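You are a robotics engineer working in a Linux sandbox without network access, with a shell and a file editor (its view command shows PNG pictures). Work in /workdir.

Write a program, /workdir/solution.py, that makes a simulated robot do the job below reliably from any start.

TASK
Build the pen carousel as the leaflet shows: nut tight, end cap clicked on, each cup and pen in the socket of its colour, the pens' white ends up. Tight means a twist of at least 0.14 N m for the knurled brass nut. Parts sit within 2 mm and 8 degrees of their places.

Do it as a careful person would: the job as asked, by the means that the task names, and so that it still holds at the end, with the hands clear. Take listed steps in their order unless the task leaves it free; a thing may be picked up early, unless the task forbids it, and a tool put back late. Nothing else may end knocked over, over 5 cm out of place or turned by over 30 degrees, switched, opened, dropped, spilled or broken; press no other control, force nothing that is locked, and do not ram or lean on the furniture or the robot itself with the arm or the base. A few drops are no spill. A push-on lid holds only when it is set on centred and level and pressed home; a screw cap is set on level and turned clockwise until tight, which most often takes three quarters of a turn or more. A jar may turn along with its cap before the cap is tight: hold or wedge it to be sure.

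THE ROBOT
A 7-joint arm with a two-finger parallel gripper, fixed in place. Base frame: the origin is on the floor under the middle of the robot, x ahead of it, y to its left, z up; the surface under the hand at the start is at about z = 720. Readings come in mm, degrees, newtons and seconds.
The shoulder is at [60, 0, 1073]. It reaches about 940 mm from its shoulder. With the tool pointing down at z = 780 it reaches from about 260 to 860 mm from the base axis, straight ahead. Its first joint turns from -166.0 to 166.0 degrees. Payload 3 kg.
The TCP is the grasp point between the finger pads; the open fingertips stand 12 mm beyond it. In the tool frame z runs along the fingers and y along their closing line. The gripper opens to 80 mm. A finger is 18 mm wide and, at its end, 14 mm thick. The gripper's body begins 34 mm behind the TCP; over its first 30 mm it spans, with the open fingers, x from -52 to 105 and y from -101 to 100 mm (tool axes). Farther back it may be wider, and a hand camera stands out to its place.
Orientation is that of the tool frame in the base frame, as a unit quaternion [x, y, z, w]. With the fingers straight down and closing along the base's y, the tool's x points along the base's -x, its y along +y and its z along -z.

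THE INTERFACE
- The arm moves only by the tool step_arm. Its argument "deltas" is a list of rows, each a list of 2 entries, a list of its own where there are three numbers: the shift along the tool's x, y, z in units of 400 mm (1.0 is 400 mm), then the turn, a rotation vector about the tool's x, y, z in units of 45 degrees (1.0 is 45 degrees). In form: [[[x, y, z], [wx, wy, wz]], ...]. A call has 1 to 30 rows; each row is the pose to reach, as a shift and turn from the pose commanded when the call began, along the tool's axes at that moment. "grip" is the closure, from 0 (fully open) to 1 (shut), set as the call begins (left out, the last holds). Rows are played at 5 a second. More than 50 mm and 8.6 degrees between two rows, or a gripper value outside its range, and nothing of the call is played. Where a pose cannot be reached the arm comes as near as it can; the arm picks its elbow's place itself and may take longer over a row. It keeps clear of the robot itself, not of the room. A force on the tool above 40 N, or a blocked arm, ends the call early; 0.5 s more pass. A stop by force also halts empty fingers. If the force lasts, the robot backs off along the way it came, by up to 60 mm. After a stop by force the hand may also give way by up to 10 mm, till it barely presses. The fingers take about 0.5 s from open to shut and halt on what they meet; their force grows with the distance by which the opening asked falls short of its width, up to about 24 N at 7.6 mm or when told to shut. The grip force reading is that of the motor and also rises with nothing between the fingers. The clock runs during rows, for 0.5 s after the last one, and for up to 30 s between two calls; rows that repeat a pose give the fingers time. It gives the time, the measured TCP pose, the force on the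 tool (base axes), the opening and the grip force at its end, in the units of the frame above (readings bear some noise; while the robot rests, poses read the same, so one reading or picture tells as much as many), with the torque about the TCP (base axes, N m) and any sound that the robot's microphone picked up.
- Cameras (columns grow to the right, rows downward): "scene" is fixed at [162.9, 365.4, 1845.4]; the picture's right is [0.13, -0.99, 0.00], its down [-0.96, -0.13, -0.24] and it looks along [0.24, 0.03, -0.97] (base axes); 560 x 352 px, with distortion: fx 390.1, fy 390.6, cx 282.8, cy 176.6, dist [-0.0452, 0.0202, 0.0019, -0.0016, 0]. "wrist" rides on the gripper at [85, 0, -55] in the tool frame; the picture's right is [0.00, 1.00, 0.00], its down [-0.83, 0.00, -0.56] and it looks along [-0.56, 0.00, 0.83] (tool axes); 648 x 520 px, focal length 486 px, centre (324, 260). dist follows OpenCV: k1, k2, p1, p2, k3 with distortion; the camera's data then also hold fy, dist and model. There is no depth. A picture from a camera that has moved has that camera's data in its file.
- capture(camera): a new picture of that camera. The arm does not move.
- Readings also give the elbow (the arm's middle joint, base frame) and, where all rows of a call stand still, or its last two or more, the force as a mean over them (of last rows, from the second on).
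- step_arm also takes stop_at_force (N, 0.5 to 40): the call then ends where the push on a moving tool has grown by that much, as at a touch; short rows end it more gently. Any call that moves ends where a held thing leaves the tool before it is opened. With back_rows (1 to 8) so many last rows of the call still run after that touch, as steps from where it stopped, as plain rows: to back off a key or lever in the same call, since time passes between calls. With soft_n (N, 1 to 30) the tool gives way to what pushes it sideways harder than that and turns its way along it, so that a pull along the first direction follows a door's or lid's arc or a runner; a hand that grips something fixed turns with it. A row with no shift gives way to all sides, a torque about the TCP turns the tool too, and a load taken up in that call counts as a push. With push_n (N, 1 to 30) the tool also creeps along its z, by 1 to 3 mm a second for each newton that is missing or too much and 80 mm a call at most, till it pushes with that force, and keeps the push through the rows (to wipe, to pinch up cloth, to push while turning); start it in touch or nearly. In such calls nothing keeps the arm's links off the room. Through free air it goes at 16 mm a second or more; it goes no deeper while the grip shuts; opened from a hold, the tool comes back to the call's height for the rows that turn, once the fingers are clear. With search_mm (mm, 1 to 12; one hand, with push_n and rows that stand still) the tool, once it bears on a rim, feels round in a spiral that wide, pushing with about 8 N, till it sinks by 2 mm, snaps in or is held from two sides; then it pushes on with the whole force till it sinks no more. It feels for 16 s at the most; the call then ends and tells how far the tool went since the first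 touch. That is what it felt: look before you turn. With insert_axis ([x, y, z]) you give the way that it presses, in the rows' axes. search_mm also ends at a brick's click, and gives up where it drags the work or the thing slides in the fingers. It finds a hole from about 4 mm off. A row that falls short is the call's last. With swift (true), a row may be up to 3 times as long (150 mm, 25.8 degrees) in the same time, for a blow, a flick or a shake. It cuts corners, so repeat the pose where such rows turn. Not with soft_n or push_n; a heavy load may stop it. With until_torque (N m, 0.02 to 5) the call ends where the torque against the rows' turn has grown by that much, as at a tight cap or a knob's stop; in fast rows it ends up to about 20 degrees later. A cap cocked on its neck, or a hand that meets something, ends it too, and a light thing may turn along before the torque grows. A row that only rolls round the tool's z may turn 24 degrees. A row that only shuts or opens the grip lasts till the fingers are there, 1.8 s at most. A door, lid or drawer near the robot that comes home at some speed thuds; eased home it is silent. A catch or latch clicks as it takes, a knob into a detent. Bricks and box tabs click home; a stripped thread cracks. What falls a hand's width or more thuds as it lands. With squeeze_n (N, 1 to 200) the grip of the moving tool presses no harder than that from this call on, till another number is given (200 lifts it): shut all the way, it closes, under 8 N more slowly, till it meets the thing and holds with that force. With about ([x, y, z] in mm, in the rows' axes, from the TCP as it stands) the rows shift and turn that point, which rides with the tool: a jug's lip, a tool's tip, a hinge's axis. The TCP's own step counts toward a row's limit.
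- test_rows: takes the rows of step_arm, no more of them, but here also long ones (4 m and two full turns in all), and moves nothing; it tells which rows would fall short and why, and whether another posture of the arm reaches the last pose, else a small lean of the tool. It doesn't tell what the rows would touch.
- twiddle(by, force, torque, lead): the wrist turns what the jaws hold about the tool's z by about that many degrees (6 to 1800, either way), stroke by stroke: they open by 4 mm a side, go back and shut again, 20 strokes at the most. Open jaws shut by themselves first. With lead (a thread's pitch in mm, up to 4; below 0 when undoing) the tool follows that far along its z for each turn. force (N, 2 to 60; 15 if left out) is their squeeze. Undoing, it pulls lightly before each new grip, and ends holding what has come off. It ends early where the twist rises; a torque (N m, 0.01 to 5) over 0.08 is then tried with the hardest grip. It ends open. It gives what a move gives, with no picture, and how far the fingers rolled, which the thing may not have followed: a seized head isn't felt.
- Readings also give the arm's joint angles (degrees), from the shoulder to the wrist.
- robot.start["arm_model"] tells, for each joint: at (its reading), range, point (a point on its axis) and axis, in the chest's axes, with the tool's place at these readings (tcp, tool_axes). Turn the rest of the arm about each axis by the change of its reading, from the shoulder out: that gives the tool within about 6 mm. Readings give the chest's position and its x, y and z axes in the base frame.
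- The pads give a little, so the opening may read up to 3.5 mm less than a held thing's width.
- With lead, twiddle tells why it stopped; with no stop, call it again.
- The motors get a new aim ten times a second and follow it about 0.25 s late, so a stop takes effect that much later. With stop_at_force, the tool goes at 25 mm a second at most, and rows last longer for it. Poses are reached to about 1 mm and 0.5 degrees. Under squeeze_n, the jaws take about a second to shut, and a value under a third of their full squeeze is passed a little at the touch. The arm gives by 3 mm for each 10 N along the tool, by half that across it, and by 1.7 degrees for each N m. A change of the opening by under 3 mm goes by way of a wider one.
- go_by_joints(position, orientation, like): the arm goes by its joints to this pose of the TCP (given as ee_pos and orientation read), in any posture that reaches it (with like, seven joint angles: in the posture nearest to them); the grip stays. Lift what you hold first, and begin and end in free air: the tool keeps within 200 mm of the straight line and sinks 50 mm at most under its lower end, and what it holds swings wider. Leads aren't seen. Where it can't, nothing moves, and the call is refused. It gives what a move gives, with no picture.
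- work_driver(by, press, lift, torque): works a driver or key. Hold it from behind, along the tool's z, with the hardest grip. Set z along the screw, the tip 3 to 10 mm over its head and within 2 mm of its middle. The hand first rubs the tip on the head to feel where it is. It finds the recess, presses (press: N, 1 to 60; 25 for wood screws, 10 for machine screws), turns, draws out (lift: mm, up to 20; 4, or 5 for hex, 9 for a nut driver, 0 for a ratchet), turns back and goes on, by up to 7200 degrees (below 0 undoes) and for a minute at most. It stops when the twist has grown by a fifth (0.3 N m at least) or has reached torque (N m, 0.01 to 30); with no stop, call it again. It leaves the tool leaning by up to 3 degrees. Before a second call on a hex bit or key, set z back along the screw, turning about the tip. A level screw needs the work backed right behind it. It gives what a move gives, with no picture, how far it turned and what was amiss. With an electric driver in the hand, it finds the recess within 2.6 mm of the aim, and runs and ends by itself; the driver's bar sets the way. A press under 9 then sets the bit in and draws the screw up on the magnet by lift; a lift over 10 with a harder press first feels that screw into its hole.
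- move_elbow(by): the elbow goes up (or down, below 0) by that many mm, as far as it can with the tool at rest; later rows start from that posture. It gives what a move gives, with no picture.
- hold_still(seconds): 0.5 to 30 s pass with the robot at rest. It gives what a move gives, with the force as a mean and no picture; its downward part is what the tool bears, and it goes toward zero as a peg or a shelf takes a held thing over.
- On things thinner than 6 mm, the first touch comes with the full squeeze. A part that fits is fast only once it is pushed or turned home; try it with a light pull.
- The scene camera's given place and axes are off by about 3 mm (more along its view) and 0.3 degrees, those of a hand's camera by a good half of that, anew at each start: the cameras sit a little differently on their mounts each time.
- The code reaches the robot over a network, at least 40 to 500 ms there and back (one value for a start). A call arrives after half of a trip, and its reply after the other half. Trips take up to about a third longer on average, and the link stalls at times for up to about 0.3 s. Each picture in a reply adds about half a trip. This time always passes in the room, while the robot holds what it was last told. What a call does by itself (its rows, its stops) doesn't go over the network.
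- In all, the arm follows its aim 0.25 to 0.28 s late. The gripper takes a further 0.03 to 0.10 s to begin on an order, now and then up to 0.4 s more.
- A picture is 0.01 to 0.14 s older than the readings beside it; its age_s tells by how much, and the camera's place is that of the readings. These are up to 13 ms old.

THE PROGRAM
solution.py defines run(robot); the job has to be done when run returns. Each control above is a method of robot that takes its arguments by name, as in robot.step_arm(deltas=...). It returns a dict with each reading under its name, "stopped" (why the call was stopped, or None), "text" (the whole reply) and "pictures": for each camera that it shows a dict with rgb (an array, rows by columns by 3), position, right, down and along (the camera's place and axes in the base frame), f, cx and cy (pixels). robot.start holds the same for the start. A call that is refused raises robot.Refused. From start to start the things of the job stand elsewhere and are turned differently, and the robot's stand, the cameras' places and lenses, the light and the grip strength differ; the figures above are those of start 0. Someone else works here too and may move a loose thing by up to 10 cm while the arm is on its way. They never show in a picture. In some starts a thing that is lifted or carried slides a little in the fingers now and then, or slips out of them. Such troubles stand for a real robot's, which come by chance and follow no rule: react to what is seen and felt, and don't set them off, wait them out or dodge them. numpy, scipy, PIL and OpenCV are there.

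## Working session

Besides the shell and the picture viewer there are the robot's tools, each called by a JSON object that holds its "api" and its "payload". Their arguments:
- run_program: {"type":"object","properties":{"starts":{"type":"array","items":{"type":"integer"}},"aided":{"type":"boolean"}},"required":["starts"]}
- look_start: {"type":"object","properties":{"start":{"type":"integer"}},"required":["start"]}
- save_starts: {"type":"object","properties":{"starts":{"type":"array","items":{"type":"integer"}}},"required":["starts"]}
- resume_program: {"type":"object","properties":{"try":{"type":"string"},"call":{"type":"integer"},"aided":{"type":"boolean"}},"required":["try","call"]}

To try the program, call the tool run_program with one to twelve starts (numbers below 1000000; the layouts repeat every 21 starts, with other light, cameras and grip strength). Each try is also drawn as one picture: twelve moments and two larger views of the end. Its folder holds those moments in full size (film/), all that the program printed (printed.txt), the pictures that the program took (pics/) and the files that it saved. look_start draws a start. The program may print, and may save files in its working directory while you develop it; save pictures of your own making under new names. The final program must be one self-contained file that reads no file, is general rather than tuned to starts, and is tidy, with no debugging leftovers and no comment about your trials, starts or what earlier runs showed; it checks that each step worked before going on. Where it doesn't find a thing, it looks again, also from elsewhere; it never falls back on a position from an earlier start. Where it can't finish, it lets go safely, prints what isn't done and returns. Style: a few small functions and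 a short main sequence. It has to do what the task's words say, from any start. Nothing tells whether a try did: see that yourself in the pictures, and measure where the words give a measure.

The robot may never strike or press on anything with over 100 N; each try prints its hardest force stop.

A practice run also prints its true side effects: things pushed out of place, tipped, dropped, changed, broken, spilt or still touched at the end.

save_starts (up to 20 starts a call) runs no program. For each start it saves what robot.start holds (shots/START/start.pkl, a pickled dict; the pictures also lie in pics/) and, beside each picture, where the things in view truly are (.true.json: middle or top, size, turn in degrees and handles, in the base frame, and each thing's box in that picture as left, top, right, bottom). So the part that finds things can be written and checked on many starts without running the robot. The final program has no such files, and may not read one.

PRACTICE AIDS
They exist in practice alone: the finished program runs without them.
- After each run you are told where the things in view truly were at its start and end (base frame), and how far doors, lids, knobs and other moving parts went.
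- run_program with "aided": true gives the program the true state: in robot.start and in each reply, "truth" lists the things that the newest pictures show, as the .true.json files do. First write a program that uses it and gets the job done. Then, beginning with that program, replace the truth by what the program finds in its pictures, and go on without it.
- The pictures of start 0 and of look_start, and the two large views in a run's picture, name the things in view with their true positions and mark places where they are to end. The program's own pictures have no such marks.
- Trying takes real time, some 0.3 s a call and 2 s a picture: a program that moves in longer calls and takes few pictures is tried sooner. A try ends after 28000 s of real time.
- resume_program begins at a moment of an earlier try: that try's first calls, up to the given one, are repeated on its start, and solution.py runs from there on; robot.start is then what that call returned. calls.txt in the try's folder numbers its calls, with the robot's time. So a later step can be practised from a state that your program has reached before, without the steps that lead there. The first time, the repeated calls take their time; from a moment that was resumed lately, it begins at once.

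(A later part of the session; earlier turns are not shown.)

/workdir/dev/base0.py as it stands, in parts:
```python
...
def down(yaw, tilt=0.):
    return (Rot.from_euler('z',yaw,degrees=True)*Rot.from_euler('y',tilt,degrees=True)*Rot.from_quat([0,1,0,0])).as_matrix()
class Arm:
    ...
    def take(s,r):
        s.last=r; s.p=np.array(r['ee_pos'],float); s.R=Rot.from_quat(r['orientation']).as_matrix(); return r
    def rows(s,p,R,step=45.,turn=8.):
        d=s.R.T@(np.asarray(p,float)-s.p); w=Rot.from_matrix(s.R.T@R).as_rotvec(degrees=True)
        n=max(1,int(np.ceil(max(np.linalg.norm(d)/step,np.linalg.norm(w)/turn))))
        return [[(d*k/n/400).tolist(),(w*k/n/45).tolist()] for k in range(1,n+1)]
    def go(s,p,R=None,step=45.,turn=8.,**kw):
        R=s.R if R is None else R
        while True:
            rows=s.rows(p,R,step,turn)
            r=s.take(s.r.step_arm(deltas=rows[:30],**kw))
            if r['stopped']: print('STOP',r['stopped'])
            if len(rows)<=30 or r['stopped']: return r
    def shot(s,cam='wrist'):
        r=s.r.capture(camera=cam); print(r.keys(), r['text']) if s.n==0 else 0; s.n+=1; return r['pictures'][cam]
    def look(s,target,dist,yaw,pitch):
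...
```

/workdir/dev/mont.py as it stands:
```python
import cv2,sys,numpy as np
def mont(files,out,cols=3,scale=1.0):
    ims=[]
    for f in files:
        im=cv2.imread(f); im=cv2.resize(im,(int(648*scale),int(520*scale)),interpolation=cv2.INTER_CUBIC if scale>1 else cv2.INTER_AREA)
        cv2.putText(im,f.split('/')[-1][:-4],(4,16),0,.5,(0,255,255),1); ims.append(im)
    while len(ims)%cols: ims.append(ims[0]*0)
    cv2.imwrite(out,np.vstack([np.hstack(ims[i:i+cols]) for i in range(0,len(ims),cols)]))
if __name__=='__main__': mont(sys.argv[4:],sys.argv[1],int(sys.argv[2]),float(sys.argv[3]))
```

View /workdir/v/a.png

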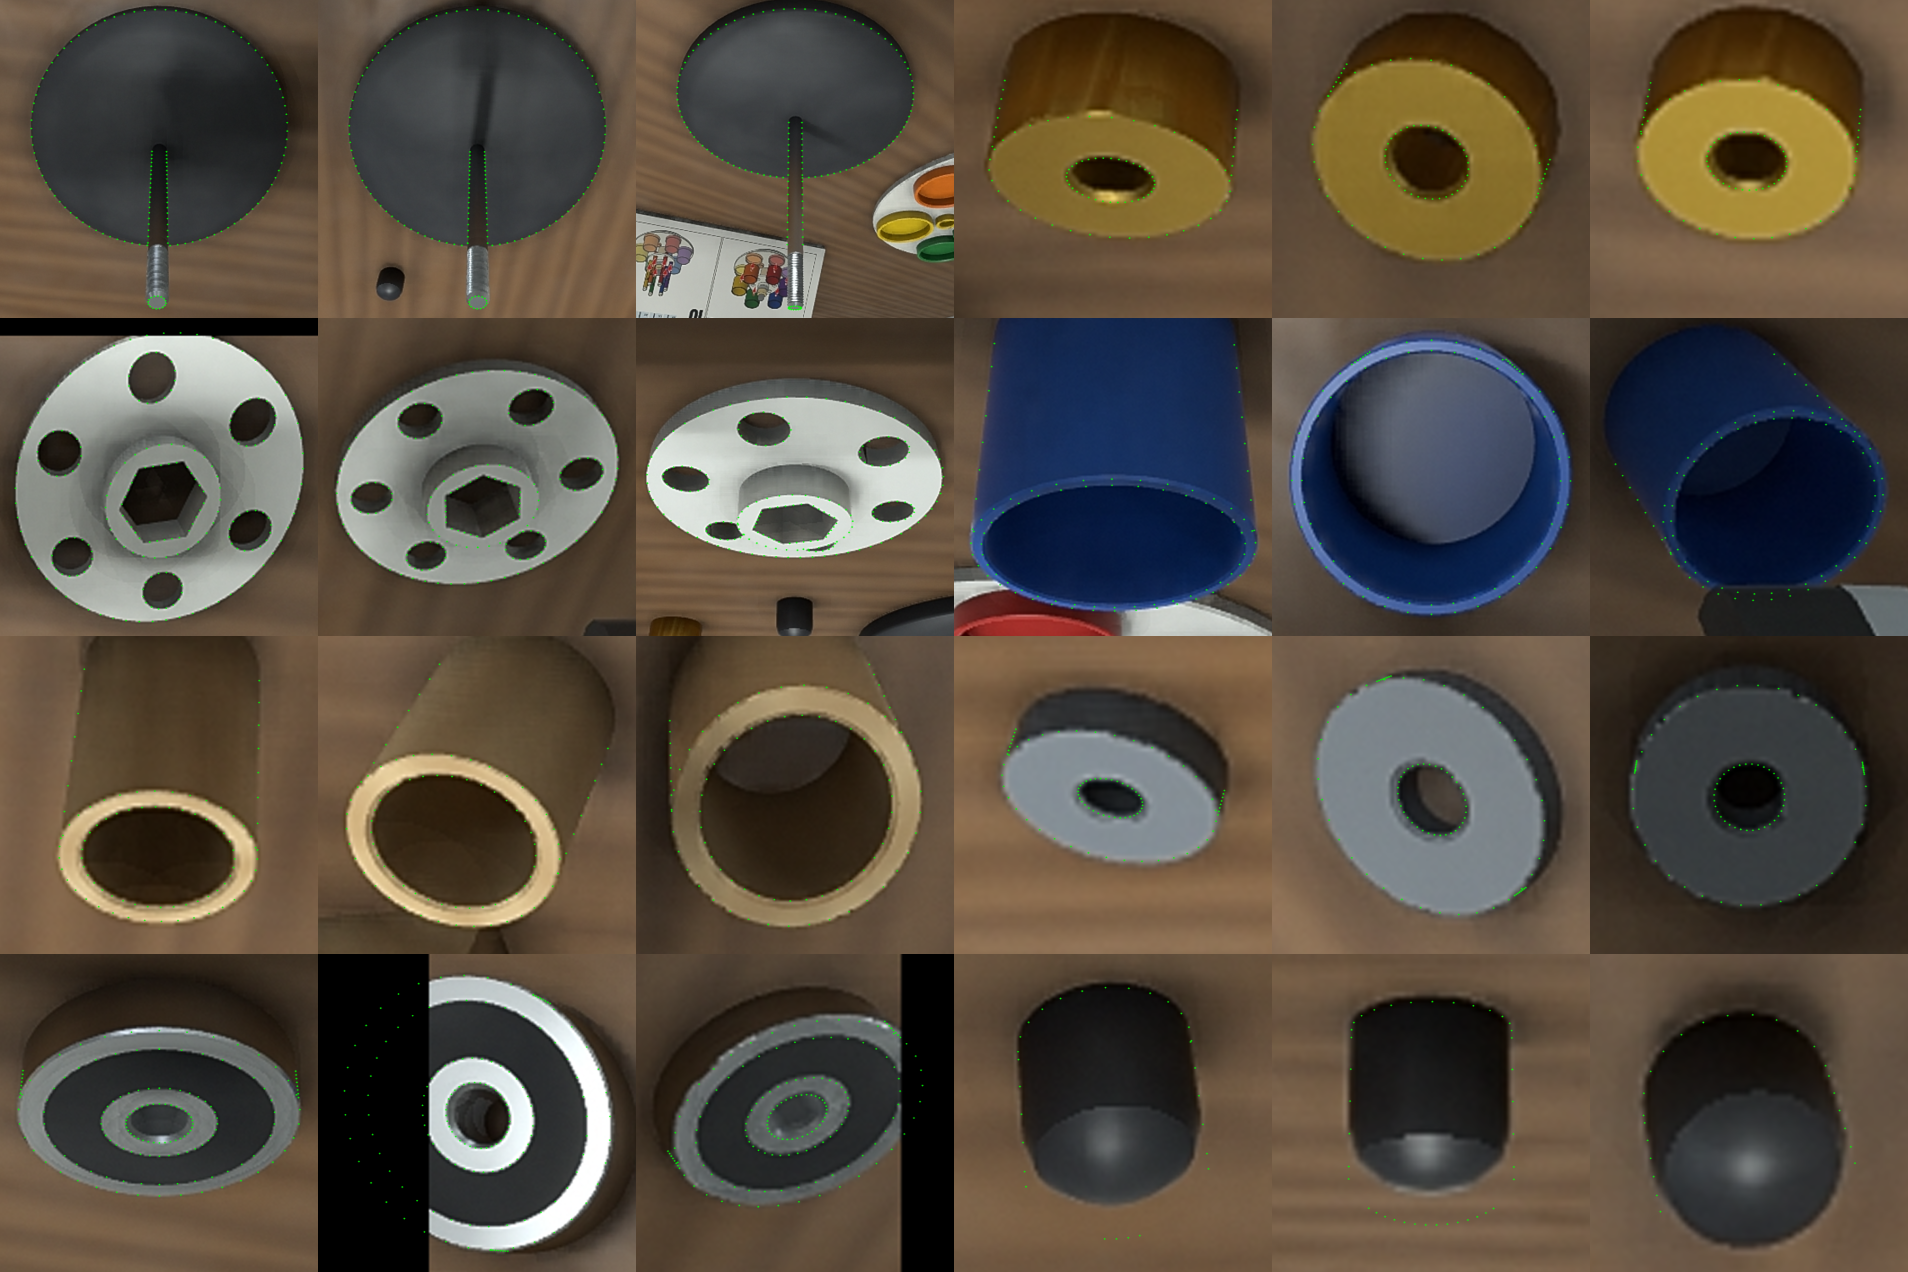

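```bash
cd /workdir/dev; cat > e3.py <<'E'
def run(robot):
    a=Arm(robot)
    Z=[[0,0,0],[0,0,0]]
    def rep(tag,p=None,R=None):
        r=a.last; e=np.round(a.p-p,1) if p is not None else a.p
        print(tag,'t',r['clock'],e,np.round(Rot.from_matrix(a.R@R.T).as_rotvec(degrees=True),2) if R is not None else '',r['ft_force'],r['ft_torque'],r['gripper_width'],r['gripper_force'],r['stopped'], list(r['pictures']))
    def fine(p,R,n=3,tag=''):
        p=np.array(p,float)
        for i in range(n):
            a.take(robot.step_arm(deltas=a.rows(p,R)+[a.rows(p,R)[-1]])); rep(tag+' fine',p,R)
    R=down(60); p=np.array([257.6,467.4,800])
    a.go(p,R); rep('go',p,R)
    for i in range(3): a.take(robot.hold_still(seconds=.5)); rep('hold',p,R)
    fine(p,R,4)
    for d in (.3,.3,.3,-.3,-.3,-.3,1,-1):
        a.take(robot.step_arm(deltas=[[[d/400,0,0],[0,0,0]]]*2)); rep(f'x{d}',p,R)
    p[2]=740; fine(p,R,2)
    a.take(robot.step_arm(deltas=[[[0,0,15/400],[0,0,0]]],stop_at_force=3)); rep('touch'); print(a.last['text'])
    p[2]=733; fine(p,R,2); a.shot()
    a.take(robot.step_arm(deltas=[Z],grip=1)); rep('grip',p,R); print(a.last['text'])
    a.shot()
    p[2]=880; a.go(p,R); rep('lift',p,R); a.shot()
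    p=np.array([414.9,558.9,875]); a.go(p,R); fine(p,R,2); a.shot()
    p[2]=864; fine(p,R,2); a.shot()
    a.take(robot.step_arm(deltas=[[[0,0,k*5/400],[0,0,0]] for k in range(1,13)],stop_at_force=4)); rep('down'); print(a.last['text']); a.shot()
    a.take(robot.step_arm(deltas=[Z],grip=0)); rep('open'); print(a.last['text'])
    p[2]=900; a.go(p,R); a.shot()
E
cat base0.py e3.py > ../solution.py
```

```text
(no output)
```

{"api": "run_program", "payload": {"starts": [0], "aided": true}}

```text
start 0: the program ran to its end; ended at 41 s after 38 calls; force stops 1, the hardest at 40 N; side effects: none; picture: runs/005_start0/film.png
truly, at the start (base frame, mm): carousel foot middle [414.0, 559.0, 784.0], turned -44.0 degrees; sealed bearing middle [257.0, 467.0, 725.0], turned 38.0 degrees; carousel turntable middle [272.0, 718.0, 754.0], turned -25.0 degrees; wooden sleeve middle [508.0, 337.0, 743.0], turned 123.0 degrees; pen ring middle [378.0, 369.0, 728.0], turned -91.0 degrees; nylon collar middle [753.0, 334.0, 724.0], turned -29.0 degrees; red clip cup middle [446.0, 248.0, 741.0], turned -127.0 degrees; red felt pen middle [643.0, 384.0, 795.0], turned -34.0 degrees; orange clip cup middle [100.0, 645.0, 741.0], turned 124.0 degrees; orange felt pen middle [575.0, 369.0, 795.0], turned -34.0 degrees; yellow clip cup middle [102.0, 798.0, 741.0], turned -165.0 degrees; yellow felt pen middle [615.0, 342.0, 795.0], turned -34.0 degrees; green clip cup middle [673.0, 175.0, 741.0], turned -146.0 degrees; green felt pen middle [671.0, 425.0, 795.0], turned -34.0 degrees; blue clip cup middle [180.0, 554.0, 741.0], turned 29.0 degrees; blue felt pen middle [603.0, 411.0, 795.0], turned -34.0 degrees
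truly, at the end (base frame, mm): carousel foot middle [414.0, 559.0, 784.0], turned -44.0 degrees; sealed bearing middle [414.0, 559.0, 739.0], turned 37.0 degrees; carousel turntable middle [272.0, 718.0, 754.0], turned -25.0 degrees; wooden sleeve middle [508.0, 337.0, 743.0], turned 123.0 degrees; nylon collar middle [753.0, 334.0, 724.0], turned -29.0 degrees; red felt pen middle [643.0, 384.0, 795.0], turned -34.0 degrees; orange clip cup middle [100.0, 645.0, 741.0], turned 124.0 degrees; orange felt pen middle [575.0, 369.0, 795.0], turned -34.0 degrees; yellow clip cup middle [102.0, 798.0, 741.0], turned -165.0 degrees; yellow felt pen middle [615.0, 342.0, 795.0], turned -34.0 degrees; green clip cup middle [673.0, 175.0, 741.0], turned -146.0 degrees; green felt pen middle [671.0, 425.0, 795.0], turned -34.0 degrees; blue clip cup middle [180.0, 554.0, 741.0], turned 29.0 degrees; blue felt pen middle [603.0, 411.0, 795.0], turned -34.0 degrees; purple clip cup middle [49.0, 694.0, 741.0], turned -121.0 degrees; purple felt pen middle [631.0, 452.0, 795.0], turned -34.0 degrees
 0.26] [0.3, -0.7, 0.1] [0.0, -0.04, -0.01] 43.2 24.8 None []
clock: 26.6
ee_pos: [257.4, 467.0, 733.3]
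orientation: [-0.502, 0.865, 0.0, 0.003]
ft_force: [0.3, -0.7, 0.1]
mean force: [-0.01, 0.09, 0.1]
ft_torque: [0.0, -0.04, -0.01]
gripper_width: 43.2
gripper_force: 24.8
joint angles: [66.3, 33.4, 0.5, 132.2, -1.9, 14.2, 8.5]
elbow: [159.2, 220.2, 1288.5]
joints allow a turn about the tool's z of: [160.0, -260.0]
chest position: [0.2, 0.1, 1072.9]
chest axes: [[1.0, 0.0, 0.0], [0.0, 1.0, 0.0], [0.0, 0.0, 1.0]]
stops so far: 1, the hardest at 40 N
lift t 28.5 [0.8 0.2 0.9] [-0.21  0.14  0.1 ] [-0.5, 0.4, -0.6] [-0.02, -0.02, 0.0] 43.2 23.7 None []
 fine t 31.6 [0.9 0.7 0.5] [ 0.06 -0.1  -0.25] [-1.0, 0.4, -1.2] [0.0, 0.0, -0.03] 43.2 24.0 None []
 fine t 32.7 [0.7 0.  0.6] [-0.07  0.35  0.26] [-0.9, 1.3, -1.2] [-0.01, 0.01, 0.02] 43.2 24.3 None []
 fine t 34.1 [-0.7  0.7 -0.8] [ 0.06 -0.1   0.26] [0.0, 0.8, -0.9] [0.0, 0.02, 0.03] 43.2 24.0 None []
 fine t 35.2 [ 0.6 -0.7  0.2] [ 0.06 -0.1  -0.16] [0.1, 0.2, -1.8] [0.04, -0.01, 0.0] 43.2 24.0 None []
down t 37.8 [414.4 558.9 832.4]  [0.2, 2.5, 0.2] [0.02, -0.01, 0.0] 43.2 23.7 stopped in row 8: the force on the tool changed by as much as was asked; the commanded pose now lies on the row's line, as far along as the tool got []
clock: 37.8
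ee_pos: [414.4, 558.9, 832.4]
orientation: [-0.498, 0.867, 0.001, 0.003]
ft_force: [0.2, 2.5, 0.2]
ft_torque: [0.02, -0.01, 0.0]
gripper_width: 43.2
gripper_force: 23.7
joint angles: [57.9, 37.4, -0.3, 101.4, 0.2, 40.9, -2.3]
elbow: [196.9, 217.7, 1273.2]
joints allow a turn about the tool's z of: [150.0, -230.0]
chest position: [0.2, 0.2, 1072.9]
chest axes: [[1.0, 0.0, 0.0], [0.0, 1.0, -0.0001], [0.0, 0.0001, 1.0]]
stops so far: 1, the hardest at 40 N
stopped in row 8: the force on the tool changed by as much as was asked; the commanded pose now lies on the row's line, as far along as the tool got
open t 39.1 [414.3 557.1 832.1]  [0.4, 0.2, 0.1] [-0.02, 0.02, -0.01] 79.8 0.1 None []
clock: 39.1
ee_pos: [414.3, 557.1, 832.1]
orientation: [-0.498, 0.867, 0.001, 0.003]
ft_force: [0.4, 0.2, 0.1]
mean force: [0.14, 0.58, -0.16]
ft_torque: [-0.02, 0.02, -0.01]
gripper_width: 79.8
gripper_force: 0.1
joint angles: [57.8, 37.3, -0.3, 101.7, 0.2, 40.7, -2.4]
elbow: [197.9, 216.9, 1273.9]
joints allow a turn about the tool's z of: [150.0, -230.0]
chest position: [0.2, 0.1, 1072.9]
chest axes: [[1.0, 0.0, 0.0], [0.0, 1.0, 0.0], [0.0, 0.0, 1.0]]
stops so far: 1, the hardest at 40 N
```

```bash
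cd /workdir; r=$(ls -d runs/* | tail -1); cat $r/printed.txt | grep -v -e chest -e elbow -e joint -e ^ft_ -e ^gripper -e ^ee_ -e ^orien -e ^clock | cut -c1-260;f=($(ls $r/pics/*wrist.png)); python3 dev/mont.py v/a.png 4 .75 ${f[@]:1:9}
```

```text
go t 2.6 [0.4 1.2 2.2] [ 0.02 -0.26  0.  ] [0.0, -0.6, 0.3] [0.01, -0.03, -0.01] 79.8 0.0 None []
hold t 3.7 [0.3 1.4 2.2] [ 0.   0.  -0.1] [-0.3, -0.4, -0.3] [0.0, -0.04, -0.02] 79.8 0.1 None []
hold t 4.8 [0.3 1.5 2.3] [ 0.   0.  -0.1] [0.1, 0.6, 0.0] [0.0, -0.02, 0.03] 79.8 0.0 None []
hold t 6.0 [0.3 1.4 2.3] [ 0.   0.  -0.1] [0.1, -0.6, -0.1] [0.01, 0.0, 0.01] 79.8 0.0 None []
 fine t 7.1 [-0.7  0.1 -1.2] [-0.16  0.04 -0.1 ] [0.7, 0.5, 0.0] [0.0, 0.02, -0.02] 79.8 0.1 None []
 fine t 8.2 [ 0.5 -0.8  0. ] [ 0.   0.  -0.1] [-0.1, -0.2, 0.9] [0.01, 0.02, 0.03] 79.8 0.0 None []
 fine t 9.3 [ 0.5 -0.8  0. ] [0.   0.   0.41] [0.3, 0.5, -0.5] [-0.01, 0.01, -0.01] 79.8 0.0 None []
 fine t 10.3 [ 0.7  0.1 -0.2] [-0.06  0.1  -0.1 ] [-1.3, -0.4, -0.3] [-0.01, -0.03, -0.02] 79.8 0.1 None []
x0.3 t 11.4 [ 0.7  0.2 -0.1] [ 0.   0.  -0.1] [0.1, -0.1, -0.3] [-0.02, 0.0, 0.04] 79.8 0.0 None []
x0.3 t 12.5 [ 0.7 -0.8 -1.1] [ 0.   0.  -0.1] [0.2, -0.6, 0.0] [0.01, 0.01, -0.01] 79.8 0.1 None []
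x0.3 t 13.6 [-0.1 -0.9 -1.1] [ 0.   0.  -0.1] [-0.3, -1.0, 0.8] [0.02, -0.04, -0.03] 79.8 0.1 None []
x-0.3 t 14.7 [-1.5 -1.1 -0.2] [ 0.   0.  -0.1] [-0.3, 0.7, 0.4] [0.0, -0.01, 0.01] 79.8 0.1 None []
x-0.3 t 15.8 [-1.3  0.1 -1.3] [-0.06  0.1  -0.1 ] [-0.5, -0.7, 0.8] [0.03, 0.0, 0.01] 79.8 0.0 None []
x-0.3 t 16.8 [-0.5 -0.2 -1. ] [-0.06  0.1  -0.1 ] [0.1, -0.5, 0.6] [0.01, 0.0, -0.01] 79.8 0.1 None []
x1 t 17.9 [-2.3 -1.3 -1.1] [ 0.   0.  -0.1] [0.0, -0.2, -0.2] [0.02, 0.03, 0.0] 79.8 0.0 None []
x-1 t 19.0 [-1.4 -0.2 -1.1] [-0.06  0.1  -0.1 ] [-0.5, 0.2, -0.8] [0.02, -0.03, -0.01] 79.8 0.1 None []
 fine t 20.3 [ 0.2  0.8 -0.6] [ 0.02 -0.26 -0.1 ] [0.1, 0.0, 0.7] [-0.04, -0.01, -0.01] 79.8 0.2 None []
 fine t 21.3 [-0.6 -0.1  0.7] [ 0.04  0.16 -0.1 ] [0.0, -0.2, -0.7] [0.03, 0.0, 0.0] 79.8 0.0 None []
touch t 22.6 [258.3 468.2 732.6]  [-0.2, -0.2, 2.3] [-0.09, -0.14, -0.07] 79.8 0.0 stopped in row 1: the force on the tool passed its limit at 40 N (the readings are from after the stop); the commanded pose is now the measured one []
stops so far: 1, the hardest at 40 N
stopped in row 1: the force on the tool passed its limit at 40 N (the readings are from after the stop); the commanded pose is now the measured one
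 fine t 23.7 [-0.5 -0.4 -0.5] [ 0.04  0.16 -0.1 ] [-1.0, 0.2, 0.4] [0.01, -0.01, 0.0] 79.8 0.0 None []
 fine t 24.8 [-0.5  0.6  0.7] [ 0.04  0.16 -0.1 ] [-0.6, 0.7, -0.4] [0.02, 0.02, 0.01] 79.8 0.0 None []
dict_keys(['stopped', 'text', 'taken', 'truth', 'pictures']) taken
grip t 26.6 [-0.2 -0.4  0.3] [ 0.17 -0.3   0.26] [0.3, -0.7, 0.1] [0.0, -0.04, -0.01] 43.2 24.8 None []
mean force: [-0.01, 0.09, 0.1]
stops so far: 1, the hardest at 40 N
lift t 28.5 [0.8 0.2 0.9] [-0.21  0.14  0.1 ] [-0.5, 0.4, -0.6] [-0.02, -0.02, 0.0] 43.2 23.7 None []
 fine t 31.6 [0.9 0.7 0.5] [ 0.06 -0.1  -0.25] [-1.0, 0.4, -1.2] [0.0, 0.0, -0.03] 43.2 24.0 None []
 fine t 32.7 [0.7 0.  0.6] [-0.07  0.35  0.26] [-0.9, 1.3, -1.2] [-0.01, 0.01, 0.02] 43.2 24.3 None []
 fine t 34.1 [-0.7  0.7 -0.8] [ 0.06 -0.1   0.26] [0.0, 0.8, -0.9] [0.0, 0.02, 0.03] 43.2 24.0 None []
 fine t 35.2 [ 0.6 -0.7  0.2] [ 0.06 -0.1  -0.16] [0.1, 0.2, -1.8] [0.04, -0.01, 0.0] 43.2 24.0 None []
down t 37.8 [414.4 558.9 832.4]  [0.2, 2.5, 0.2] [0.02, -0.01, 0.0] 43.2 23.7 stopped in row 8: the force on the tool changed by as much as was asked; the commanded pose now lies on the row's line, as far along as the tool got []
stops so far: 1, the hardest at 40 N
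stopped in row 8: the force on the tool changed by as much as was asked; the commanded pose now lies on the row's line, as far along as the tool got
open t 39.1 [414.3 557.1 832.1]  [0.4, 0.2, 0.1] [-0.02, 0.02, -0.01] 79.8 0.1 None []
mean force: [0.14, 0.58, -0.16]
stops so far: 1, the hardest at 40 N
```

View /workdir/v/a.png

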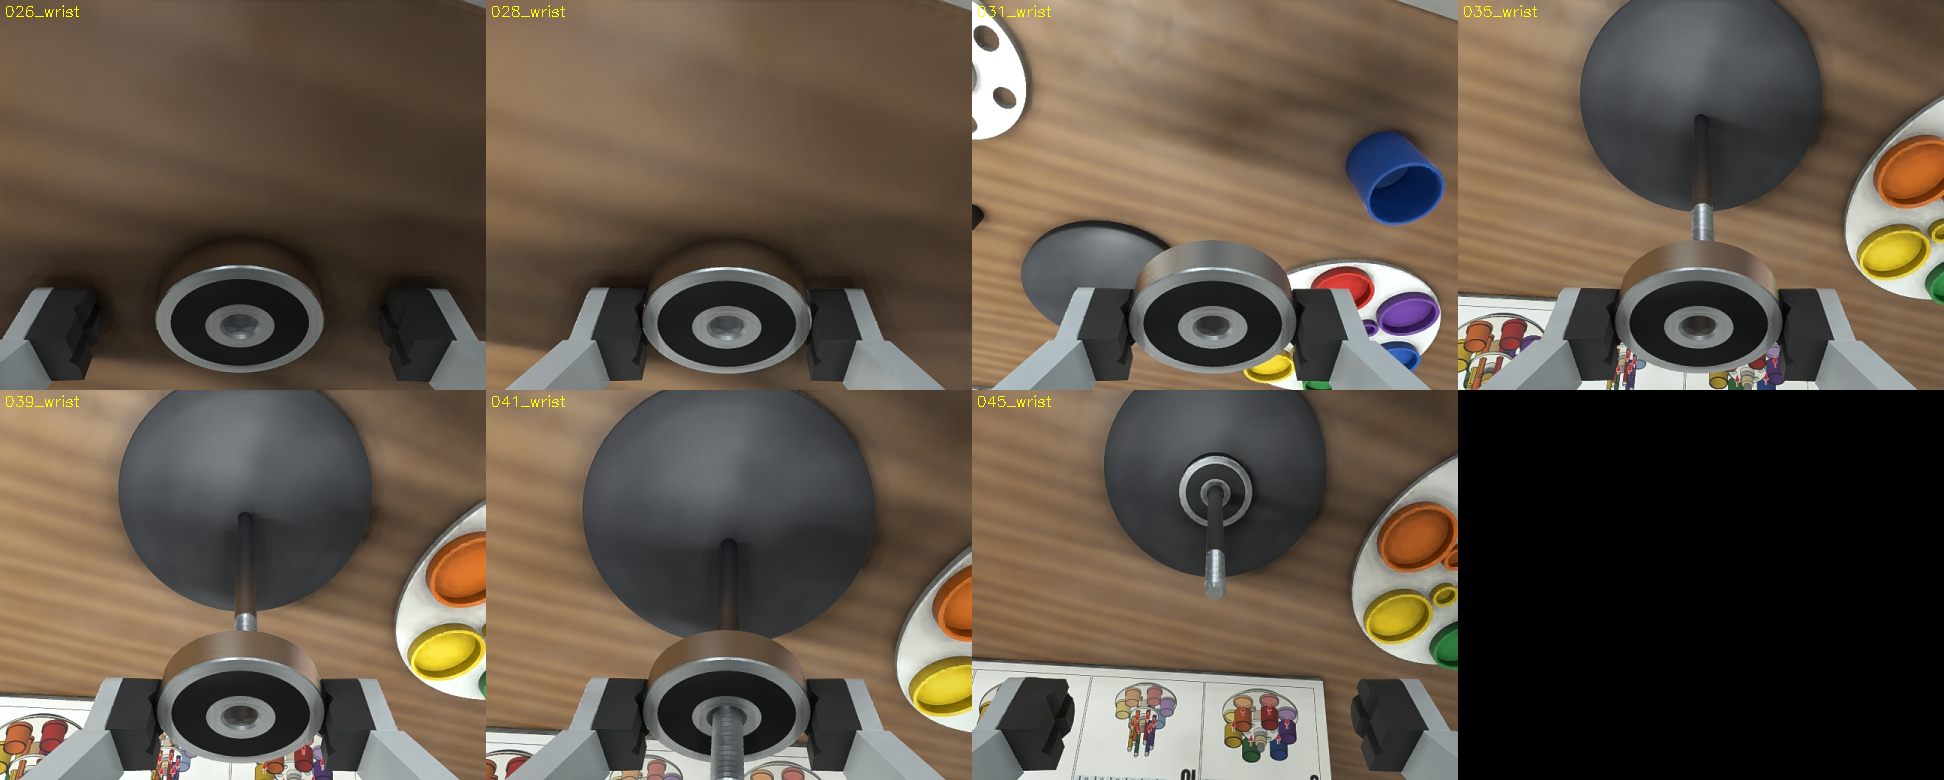

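```bash
cd /workdir/dev; cat > e4.py <<'E'
def run(robot):
    a=Arm(robot)
    Z=[[0,0,0],[0,0,0]]
    R=down(0); p=np.array([300,450,900.])
    def rep(tag):
        r=a.last
        print(tag,np.round(a.p-p,1),np.round(Rot.from_matrix(a.R@R.T).as_rotvec(degrees=True),1),r['joint angles'],r['ft_force'])
    a.go(p,R); rep('go')
    for i in range(8): a.take(robot.step_arm(deltas=[Z])); rep('Z')
    for i in range(4): a.take(robot.step_arm(deltas=[Z]*4)); rep('Z4')
    for i in range(12): a.take(robot.step_arm(deltas=[[[0,.2/400,0],[0,0,0]]])); rep('y.2')
    for i in range(6): a.take(robot.step_arm(deltas=[[[0,0,1/400],[0,0,0]]],stop_at_force=5)); rep('z1 stop')
    for i in range(4): a.take(robot.step_arm(deltas=[[[0,0,1/400],[0,0,0]]],soft_n=3)); rep('z1 soft')
    for i in range(3): a.take(robot.step_arm(deltas=[Z],push_n=3)); rep('push')
    for i in range(6): a.take(robot.step_arm(deltas=[[[0,0,0],[0,0,.2/45]]])); rep('roll.2')
    print(robot.test_rows(deltas=[[[-1,0,0],[0,0,0]],[[-1.5,0,0],[0,0,0]]]))
    print(robot.hold_still(seconds=.5)['text'])
E
cat base0.py e4.py > ../solution.py
```

```text
(no output)
```

{"api": "run_program", "payload": {"starts": [0], "aided": true}}

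```text
start 0: the program ran to its end; ended at 43 s after 46 calls; force stops 0; side effects: none; picture: runs/006_start0/film.png
truly, at the start (base frame, mm): carousel foot middle [414.0, 559.0, 784.0], turned -44.0 degrees; sealed bearing middle [257.0, 467.0, 725.0], turned 38.0 degrees; carousel turntable middle [272.0, 718.0, 754.0], turned -25.0 degrees; wooden sleeve middle [508.0, 337.0, 743.0], turned 123.0 degrees; pen ring middle [378.0, 369.0, 728.0], turned -91.0 degrees; nylon collar middle [753.0, 334.0, 724.0], turned -29.0 degrees; red clip cup middle [446.0, 248.0, 741.0], turned -127.0 degrees; red felt pen middle [643.0, 384.0, 795.0], turned -34.0 degrees; orange clip cup middle [100.0, 645.0, 741.0], turned 124.0 degrees; orange felt pen middle [575.0, 369.0, 795.0], turned -34.0 degrees; yellow clip cup middle [102.0, 798.0, 741.0], turned -165.0 degrees; yellow felt pen middle [615.0, 342.0, 795.0], turned -34.0 degrees; green clip cup middle [673.0, 175.0, 741.0], turned -146.0 degrees; green felt pen middle [671.0, 425.0, 795.0], turned -34.0 degrees; blue clip cup middle [180.0, 554.0, 741.0], turned 29.0 degrees; blue felt pen middle [603.0, 411.0, 795.0], turned -34.0 degrees
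truly, at the end (base frame, mm): carousel foot middle [414.0, 559.0, 784.0], turned -44.0 degrees; sealed bearing middle [257.0, 467.0, 725.0], turned 38.0 degrees; carousel turntable middle [272.0, 718.0, 754.0], turned -25.0 degrees; wooden sleeve middle [508.0, 337.0, 743.0], turned 123.0 degrees; pen ring middle [378.0, 369.0, 728.0], turned -91.0 degrees; nylon collar middle [753.0, 334.0, 724.0], turned -29.0 degrees; red clip cup middle [446.0, 248.0, 741.0], turned -127.0 degrees; red felt pen middle [643.0, 384.0, 795.0], turned -34.0 degrees; orange clip cup middle [100.0, 645.0, 741.0], turned 124.0 degrees; orange felt pen middle [575.0, 369.0, 795.0], turned -34.0 degrees; yellow clip cup middle [102.0, 798.0, 741.0], turned -165.0 degrees; yellow felt pen middle [615.0, 342.0, 795.0], turned -34.0 degrees; green clip cup middle [673.0, 175.0, 741.0], turned -146.0 degrees; green felt pen middle [671.0, 425.0, 795.0], turned -34.0 degrees; blue clip cup middle [180.0, 554.0, 741.0], turned 29.0 degrees; blue felt pen middle [603.0, 411.0, 795.0], turned -34.0 degrees
4.0, 44.0, 10.0], 'yaw': 38.0, 'tilt': 0, 'foot_top_z': [720.0, 730.0]}, {'name': 'carousel turntable', 'centre': [272.0, 718.0, 754.0], 'size': [197.0, 197.0, 68.0], 'yaw': -25.0, 'tilt': 0, 'foot_top_z': [720.0, 788.0]}, {'name': 'wooden sleeve', 'centre': [508.0, 337.0, 743.0], 'size': [34.0, 34.0, 46.0], 'yaw': 123.0, 'tilt': 0, 'foot_top_z': [720.0, 766.0]}, {'name': 'pen ring', 'centre': [378.0, 369.0, 728.0], 'size': [88.0, 87.0, 16.0], 'yaw': -91.0, 'tilt': 0, 'foot_top_z': [720.0, 736.0]}, {'name': 'nylon collar', 'centre': [753.0, 334.0, 724.0], 'size': [30.0, 30.0, 9.0], 'yaw': -29.0, 'tilt': 0, 'foot_top_z': [720.0, 729.0]}, {'name': 'red clip cup', 'centre': [446.0, 248.0, 741.0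], 'size': [44.0, 44.0, 42.0], 'yaw': -127.0, 'tilt': 0, 'foot_top_z': [720.0, 762.0]}, {'name': 'red felt pen', 'centre': [643.0, 384.0, 795.0], 'size': [12.0, 12.0, 135.0], 'yaw': -34.0, 'tilt': 0, 'foot_top_z': [728.0, 863.0]}, {'name': 'orange clip cup', 'centre': [100.0, 645.0, 741.0], 'size': [44.0, 44.0, 42.0], 'yaw': 124.0, 'tilt': 0, 'foot_top_z': [720.0, 762.0]}, {'name': 'orange felt pen', 'centre': [575.0, 369.0, 795.0], 'size': [12.0, 12.0, 135.0], 'yaw': -34.0, 'tilt': 0, 'foot_top_z': [728.0, 863.0]}, {'name': 'yellow clip cup', 'centre': [102.0, 798.0, 741.0], 'size': [44.0, 44.0, 42.0], 'yaw': -165.0, 'tilt': 0, 'foot_top_z': [720.0, 762.0]}, {'name': 'yellow felt pen', 'centre': [615.0, 342.0, 795.0], 'size': [12.0, 12.0, 135.0], 'yaw': -34.0, 'tilt': 0, 'foot_top_z': [728.0, 863.0]}, {'name': 'green clip cup', 'centre': [673.0, 175.0, 741.0], 'size': [44.0, 44.0, 42.0], 'yaw': -146.0, 'tilt': 0, 'foot_top_z': [720.0, 762.0]}, {'name': 'green felt pen', 'centre': [671.0, 425.0, 795.0], 'size': [12.0, 12.0, 135.0], 'yaw': -34.0, 'tilt': 0, 'foot_top_z': [728.0, 863.0]}, {'name': 'blue clip cup', 'centre': [180.0, 554.0, 741.0], 'size': [44.0, 44.0, 42.0], 'yaw': 29.0, 'tilt': 0, 'foot_top_z': [720.0, 762.0]}, {'name': 'blue felt pen', 'centre': [603.0, 411.0, 795.0], 'size': [12.0, 12.0, 135.0], 'yaw': -34.0, 'tilt': 0, 'foot_top_z': [728.0, 863.0]}], 'pictures': {}}
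clock: 43.4
ee_pos: [300.6, 452.5, 886.8]
orientation: [0.009, 1.0, 0.0, 0.0]
ft_force: [-0.7, 0.1, 0.5]
mean force: [-0.05, -0.08, 0.04]
ft_torque: [-0.01, 0.02, 0.0]
gripper_width: 79.8
gripper_force: 0.2
joint angles: [66.7, 11.2, -4.6, 135.0, 1.6, 33.8, 61.9]
elbow: [122.4, 129.1, 1368.3]
chest position: [0.2, 0.1, 1072.9]
chest axes: [[1.0, 0.0, 0.0], [0.0, 1.0, 0.0], [0.0, 0.0, 1.0]]
```

```bash
cd /workdir; r=$(ls -d runs/* | tail -1); head -32 $r/printed.txt | cut -c1-200
```

```text
go [ 2.2 -1.3  0.8] [0.1 0.1 0.1] [66.6, 9.2, -4.9, 135.3, 1.5, 35.6, 60.4] [-0.7, 0.0, 1.1]
Z [ 2.  -1.3  0.6] [0. 0. 0.] [66.7, 9.1, -5.0, 135.3, 1.3, 35.6, 60.7] [0.2, 0.0, -0.2]
Z [ 2.  -1.3  0.6] [0. 0. 0.] [66.7, 9.1, -5.0, 135.3, 1.3, 35.6, 60.7] [1.0, 0.2, 0.0]
Z [ 2.  -1.3  0.7] [0. 0. 0.] [66.7, 9.1, -5.0, 135.3, 1.3, 35.6, 60.7] [0.2, -0.5, -0.1]
Z [ 2.  -1.3  0.6] [0. 0. 0.] [66.7, 9.1, -5.0, 135.3, 1.3, 35.6, 60.7] [0.0, -0.2, 0.3]
Z [ 2.  -1.3  0.6] [0. 0. 0.] [66.7, 9.1, -5.0, 135.3, 1.3, 35.6, 60.7] [0.5, 0.0, 0.1]
Z [ 2.  -1.3  0.6] [0. 0. 0.] [66.7, 9.1, -5.0, 135.3, 1.3, 35.6, 60.7] [-0.2, 0.4, -0.1]
Z [ 2.  -1.3  0.6] [0. 0. 0.] [66.7, 9.1, -5.0, 135.3, 1.3, 35.6, 60.7] [0.0, 0.3, 0.7]
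Z [ 2.  -1.3  0.6] [0. 0. 0.] [66.7, 9.1, -5.0, 135.3, 1.3, 35.6, 60.7] [-0.3, -0.1, 0.5]
Z4 [ 2.  -1.3  0.6] [0. 0. 0.] [66.7, 9.1, -5.0, 135.3, 1.3, 35.6, 60.7] [-0.3, -0.4, -0.8]
Z4 [ 2.  -1.3  0.6] [0. 0. 0.] [66.7, 9.1, -5.0, 135.3, 1.3, 35.6, 60.7] [-0.3, -0.4, 0.0]
Z4 [ 2.  -1.3  0.6] [0. 0. 0.] [66.7, 9.1, -5.0, 135.3, 1.3, 35.6, 60.7] [0.0, 0.2, 0.4]
Z4 [ 2.  -1.3  0.6] [0. 0. 0.] [66.7, 9.1, -5.0, 135.3, 1.3, 35.6, 60.7] [0.8, 0.4, -0.9]
y.2 [ 1.  -0.4  0.5] [0. 0. 0.] [66.8, 9.2, -4.9, 135.3, 1.3, 35.6, 60.9] [0.3, 0.9, -0.3]
y.2 [ 1.1 -0.5  0.4] [0. 0. 0.] [66.8, 9.2, -4.9, 135.3, 1.3, 35.6, 60.9] [0.8, 0.7, 0.0]
y.2 [0.  0.2 0.3] [0. 0. 0.] [66.8, 9.2, -4.8, 135.2, 1.3, 35.6, 61.0] [0.4, 0.0, -0.6]
y.2 [ 0.9  0.5 -0.5] [0. 0. 0.] [66.8, 9.4, -4.8, 135.1, 1.4, 35.5, 60.9] [-0.3, 0.0, -0.1]
y.2 [0.1 0.4 0.7] [0. 0. 0.] [66.8, 9.2, -4.8, 135.2, 1.3, 35.6, 61.1] [0.3, -0.6, 0.2]
y.2 [-0.3  1.5 -0.5] [0. 0. 0.] [66.9, 9.5, -4.8, 135.0, 1.3, 35.6, 61.1] [-0.9, -0.3, 0.9]
y.2 [-0.3  1.6 -0.4] [0. 0. 0.] [66.9, 9.4, -4.8, 135.1, 1.3, 35.5, 61.1] [-1.0, -0.5, -0.6]
y.2 [-0.1  0.6  0.5] [0. 0. 0.] [66.8, 9.2, -4.8, 135.2, 1.3, 35.6, 61.0] [0.0, -0.2, -0.7]
y.2 [0.7 1.3 0.8] [0. 0. 0.] [66.8, 9.3, -4.8, 135.0, 1.3, 35.7, 61.0] [-0.3, 0.7, -0.3]
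y.2 [0.  2.2 0.7] [0. 0. 0.] [66.8, 9.4, -4.7, 134.9, 1.3, 35.8, 61.1] [-0.9, 0.3, 0.1]
y.2 [0.1 2.1 0.8] [0. 0. 0.] [66.8, 9.4, -4.7, 134.9, 1.3, 35.7, 61.1] [0.3, 0.4, 0.1]
y.2 [0.1 2.1 0.7] [0. 0. 0.] [66.8, 9.4, -4.7, 134.9, 1.3, 35.7, 61.1] [0.7, -0.4, 0.4]
z1 stop [ 0.1  2.  -0.2] [0. 0. 0.] [66.8, 9.5, -4.7, 134.9, 1.3, 35.6, 61.1] [-0.3, -0.2, 0.5]
z1 stop [ 0.5  1.3 -1.6] [0. 0. 0.] [66.8, 9.6, -4.7, 135.1, 1.3, 35.4, 61.0] [0.1, 0.2, 0.3]
z1 stop [ 0.3  2.9 -2.6] [0. 0. 0.] [66.8, 9.9, -4.7, 134.9, 1.4, 35.3, 61.1] [-0.9, -0.7, -0.5]
z1 stop [ 0.4  2.7 -3.8] [0. 0. 0.] [66.8, 10.0, -4.7, 134.9, 1.4, 35.2, 61.1] [-0.5, -0.5, 0.4]
z1 stop [ 0.2  2.6 -4.7] [0. 0. 0.] [66.8, 10.2, -4.6, 134.9, 1.4, 35.0, 61.0] [0.2, 0.2, 0.8]
z1 stop [ 0.3  2.4 -5.9] [0. 0. 0.] [66.7, 10.3, -4.6, 134.9, 1.4, 34.9, 61.0] [-0.5, 0.7, -0.6]
z1 soft [ 0.3  2.6 -7.1] [0. 0. 0.] [66.7, 10.4, -4.6, 134.9, 1.4, 34.7, 61.0] [-1.0, 0.4, -0.3]
```

```bash
cd /workdir; r=$(ls -d runs/* | tail -1); sed -n 33,46p $r/printed.txt | cut -c1-700; cd dev;  cat > e5.py <<'E'
def run(robot):
    a=Arm(robot)
    def rep(tag):
        r=a.last
        print(tag,np.round(a.p-p,1),np.round(Rot.from_matrix(a.R@R.T).as_rotvec(degrees=True),1),r['joint angles'])
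    def step(d,w=(0,0,0),n=1,hold=0,**kw):
        d=a.R.T@np.array(d,float); w=a.R.T@np.array(w,float)
        a.take(robot.step_arm(deltas=[[(d*min(k,n)/n/400).tolist(),(w*min(k,n)/n/45).tolist()] for k in range(1,n+1+hold)],**kw))
    for p,y in (([300,450,960.],50),([560,450,990.],20)):
        p=np.array(p); R=down(y); a.go(p,R); rep('go')
        for i in range(6): step([0,0,-4],n=2); rep('plain')
        for i in range(9):
            e=p-a.p; step([e[0],e[1],-4],n=2); rep('corr')
        for i in range(5): step([0,0,-2],n=2); rep('plain')
        for i in range(6):
            e=p-a.p; step([.6*e[0],.6*e[1],-4],n=2,hold=1); rep('corr.6')
E
cat base0.py e5.py > ../solution.py
```

```text
z1 soft [ 0.2  2.6 -7.9] [0. 0. 0.] [66.7, 10.5, -4.6, 135.0, 1.5, 34.6, 61.0] [-0.1, -0.5, -0.2]
z1 soft [ 0.1  2.5 -9. ] [0. 0. 0.] [66.7, 10.7, -4.6, 135.0, 1.5, 34.4, 61.0] [-0.5, -0.2, 0.7]
z1 soft [  0.3   2.4 -10. ] [0. 0. 0.] [66.7, 10.8, -4.6, 135.0, 1.5, 34.3, 61.0] [0.8, 0.1, 0.1]
push [  0.2   2.6 -10.8] [0. 0. 0.] [66.7, 10.9, -4.5, 135.0, 1.5, 34.1, 61.0] [1.2, 0.8, 0.1]
push [  0.1   2.5 -12.1] [0. 0. 0.] [66.7, 11.1, -4.5, 135.0, 1.5, 34.0, 60.9] [0.0, -0.3, 0.4]
push [  0.3   2.5 -13.2] [0. 0. 0.] [66.6, 11.2, -4.5, 135.0, 1.6, 33.8, 60.9] [0.2, 0.1, -0.4]
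roll.2 [  0.3   2.5 -14.3] [0. 0. 0.] [66.6, 11.4, -4.5, 135.0, 1.6, 33.7, 60.9] [-0.1, -0.3, 0.0]
roll.2 [  0.3   2.5 -14.2] [ 0.   0.  -0.5] [66.7, 11.4, -4.5, 135.0, 1.6, 33.7, 61.4] [-0.5, 0.6, 0.3]
roll.2 [  0.3   2.5 -14.2] [ 0.   0.  -0.5] [66.7, 11.4, -4.5, 135.0, 1.6, 33.7, 61.4] [0.8, -0.2, 0.4]
roll.2 [  0.6   2.4 -13.2] [ 0.   0.  -0.5] [66.7, 11.2, -4.5, 135.0, 1.6, 33.8, 61.4] [-0.4, 0.3, -0.5]
roll.2 [  0.6   2.5 -13.2] [ 0.  0. -1.] [66.7, 11.2, -4.6, 135.0, 1.6, 33.8, 61.9] [-0.3, 0.0, 0.2]
roll.2 [  0.6   2.5 -13.2] [ 0.  0. -1.] [66.7, 11.2, -4.6, 135.0, 1.6, 33.8, 61.9] [-1.2, 0.1, -0.5]
{'stopped': None, 'text': 'would fall short: row 2 (row 2: the arm is stretched; short by 164.0 mm and 0.0 degrees; no clear posture reaches the last pose from here)', 'would fall short': 'row 2 (row 2: the arm is stretched; short by 164.0 mm and 0.0 degrees; no clear posture reaches the last pose from here)', 'truth': [{'name': 'carousel foot', 'centre': [414.0, 559.0, 784.0], 'size': [140.0, 140.0, 128.0], 'yaw': -44.0, 'tilt': 0, 'foot_top_z': [720.0, 848.0]}, {'name': 'sealed bearing', 'centre': [257.0, 467.0, 725.0], 'size': [44.0, 44.0, 10.0], 'yaw': 38.0, 'tilt': 0, 'foot_top_z': [720.0, 730.0]}, {'name': 'carousel turntable', 'centre': [272.0, 718.0, 754.0], 'size': [197.0, 197.0, 68
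clock: 43.4
```

{"api": "run_program", "payload": {"starts": [0], "aided": true}}

```text
start 0: the program ran to its end; ended at 63 s after 54 calls; force stops 0; side effects: none; picture: runs/007_start0/film.png
truly, at the start (base frame, mm): carousel foot middle [414.0, 559.0, 784.0], turned -44.0 degrees; sealed bearing middle [257.0, 467.0, 725.0], turned 38.0 degrees; carousel turntable middle [272.0, 718.0, 754.0], turned -25.0 degrees; wooden sleeve middle [508.0, 337.0, 743.0], turned 123.0 degrees; pen ring middle [378.0, 369.0, 728.0], turned -91.0 degrees; nylon collar middle [753.0, 334.0, 724.0], turned -29.0 degrees; red clip cup middle [446.0, 248.0, 741.0], turned -127.0 degrees; red felt pen middle [643.0, 384.0, 795.0], turned -34.0 degrees; orange clip cup middle [100.0, 645.0, 741.0], turned 124.0 degrees; orange felt pen middle [575.0, 369.0, 795.0], turned -34.0 degrees; yellow clip cup middle [102.0, 798.0, 741.0], turned -165.0 degrees; yellow felt pen middle [615.0, 342.0, 795.0], turned -34.0 degrees; green clip cup middle [673.0, 175.0, 741.0], turned -146.0 degrees; green felt pen middle [671.0, 425.0, 795.0], turned -34.0 degrees; blue clip cup middle [180.0, 554.0, 741.0], turned 29.0 degrees; blue felt pen middle [603.0, 411.0, 795.0], turned -34.0 degrees
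truly, at the end (base frame, mm): carousel foot middle [414.0, 559.0, 784.0], turned -44.0 degrees; sealed bearing middle [257.0, 467.0, 725.0], turned 38.0 degrees; carousel turntable middle [272.0, 718.0, 754.0], turned -25.0 degrees; pen ring middle [378.0, 369.0, 728.0], turned -91.0 degrees; nylon collar middle [753.0, 334.0, 724.0], turned -29.0 degrees; red felt pen middle [643.0, 384.0, 795.0], turned -34.0 degrees; orange clip cup middle [100.0, 645.0, 741.0], turned 124.0 degrees; orange felt pen middle [575.0, 369.0, 795.0], turned -34.0 degrees; yellow clip cup middle [102.0, 798.0, 741.0], turned -165.0 degrees; yellow felt pen middle [615.0, 342.0, 795.0], turned -34.0 degrees; green clip cup middle [673.0, 175.0, 741.0], turned -146.0 degrees; green felt pen middle [671.0, 425.0, 795.0], turned -34.0 degrees; blue clip cup middle [180.0, 554.0, 741.0], turned 29.0 degrees; blue felt pen middle [603.0, 411.0, 795.0], turned -34.0 degrees; purple clip cup middle [49.0, 694.0, 741.0], turned -121.0 degrees; purple felt pen middle [631.0, 452.0, 795.0], turned -34.0 degrees
 10.9]
corr.6 [ -1.2   0.4 -90. ] [-0.  -0.3  0.1] [66.7, 13.1, -4.4, 135.7, 1.5, 31.1, 11.0]
corr.6 [  0.3  -0.9 -93.3] [-0.  -0.3  0.1] [66.5, 13.5, -4.4, 135.8, 1.6, 30.6, 10.8]
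go [-0.1  2.8 -1.1] [-0.2  0.3 -0.1] [54.5, 27.2, -14.6, 93.8, 7.7, 60.3, 17.6]
plain [ 1.3  1.4 -5.3] [-0.   0.1 -0.1] [54.3, 27.3, -14.6, 94.3, 7.8, 59.5, 17.5]
plain [ 0.3  1.4 -8.9] [-0.   0.1 -0.1] [54.4, 27.4, -14.5, 94.8, 7.8, 59.0, 17.5]
plain [  0.2   1.2 -13.7] [-0.   0.1 -0.1] [54.3, 27.7, -14.4, 95.0, 7.9, 58.4, 17.5]
plain [  0.3   0.7 -17.8] [-0.   0.1 -0.1] [54.2, 27.9, -14.3, 95.3, 7.9, 57.9, 17.4]
plain [  0.5   0.5 -22.2] [-0.   0.1 -0.1] [54.2, 28.2, -14.3, 95.5, 8.0, 57.4, 17.3]
plain [  0.3   0.7 -26.4] [-0.   0.1 -0.1] [54.1, 28.5, -14.2, 95.7, 8.1, 56.9, 17.3]
corr [  0.6  -0.1 -30.3] [-0.   0.1 -0.1] [55.8, 28.9, -16.2, 96.0, 9.4, 56.5, 16.4]
corr [  0.    0.4 -34.4] [-0.   0.1 -0.1] [55.8, 29.2, -16.0, 96.1, 9.4, 56.1, 16.5]
corr [ -1.1  -0.1 -38.1] [-0.   0.1 -0.1] [55.7, 29.3, -16.0, 96.6, 9.4, 55.5, 16.4]
corr [  0.3  -0.5 -41.5] [-0.   0.1 -0.1] [55.6, 29.7, -15.9, 96.5, 9.6, 55.3, 16.3]
corr [  0.6   0.4 -45. ] [-0.   0.1 -0.1] [55.5, 30.0, -15.8, 96.4, 9.6, 55.0, 16.3]
corr [ -0.3   0.2 -50.2] [-0.   0.1 -0.1] [55.5, 30.2, -15.7, 96.9, 9.7, 54.3, 16.3]
corr [ -0.2  -0.3 -53.6] [-0.   0.1 -0.1] [55.4, 30.5, -15.6, 97.0, 9.8, 53.9, 16.2]
corr [ -0.1  -0.1 -57.9] [-0.   0.1 -0.1] [55.3, 30.9, -15.5, 97.1, 9.9, 53.5, 16.1]
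corr [ -0.3   0.9 -61.3] [-0.   0.1 -0.1] [55.3, 31.3, -15.4, 97.1, 10.0, 53.2, 16.2]
plain [ -0.4   0.7 -64.9] [-0.   0.1 -0.1] [55.3, 31.5, -15.3, 97.2, 10.0, 52.7, 16.1]
plain [ -0.3   0.6 -66.1] [-0.   0.1 -0.1] [55.2, 31.6, -15.3, 97.3, 10.0, 52.6, 16.1]
plain [  0.1   0.5 -68. ] [-0.   0.1 -0.1] [55.2, 31.8, -15.2, 97.2, 10.1, 52.4, 16.1]
plain [  0.1   0.8 -70.4] [-0.   0.1 -0.1] [55.1, 32.0, -15.1, 97.2, 10.1, 52.2, 16.0]
plain [  0.3  -0.3 -72.1] [-0.   0.1 -0.1] [55.1, 32.1, -15.1, 97.5, 10.2, 51.9, 15.9]
corr.6 [  0.3  -0.1 -75.5] [-0.   0.1 -0.1] [55.0, 32.4, -15.0, 97.5, 10.3, 51.6, 15.9]
corr.6 [ -0.2  -0.5 -79.8] [-0.   0.1 -0.1] [54.9, 32.7, -14.9, 97.7, 10.4, 51.1, 15.8]
corr.6 [  0.    0.9 -83. ] [-0.   0.1 -0.1] [54.9, 33.1, -14.8, 97.5, 10.4, 50.8, 15.9]
corr.6 [  0.1  -0.4 -87.5] [-0.   0.1 -0.1] [54.8, 33.3, -14.7, 97.8, 10.5, 50.3, 15.7]
corr.6 [  1.    0.  -91.9] [-0.   0.1 -0.1] [54.6, 33.9, -14.6, 97.6, 10.6, 50.0, 15.6]
corr.6 [ -0.5  -0.8 -96.2] [-0.   0.1 -0.1] [54.6, 33.9, -14.5, 98.2, 10.7, 49.3, 15.6]
```

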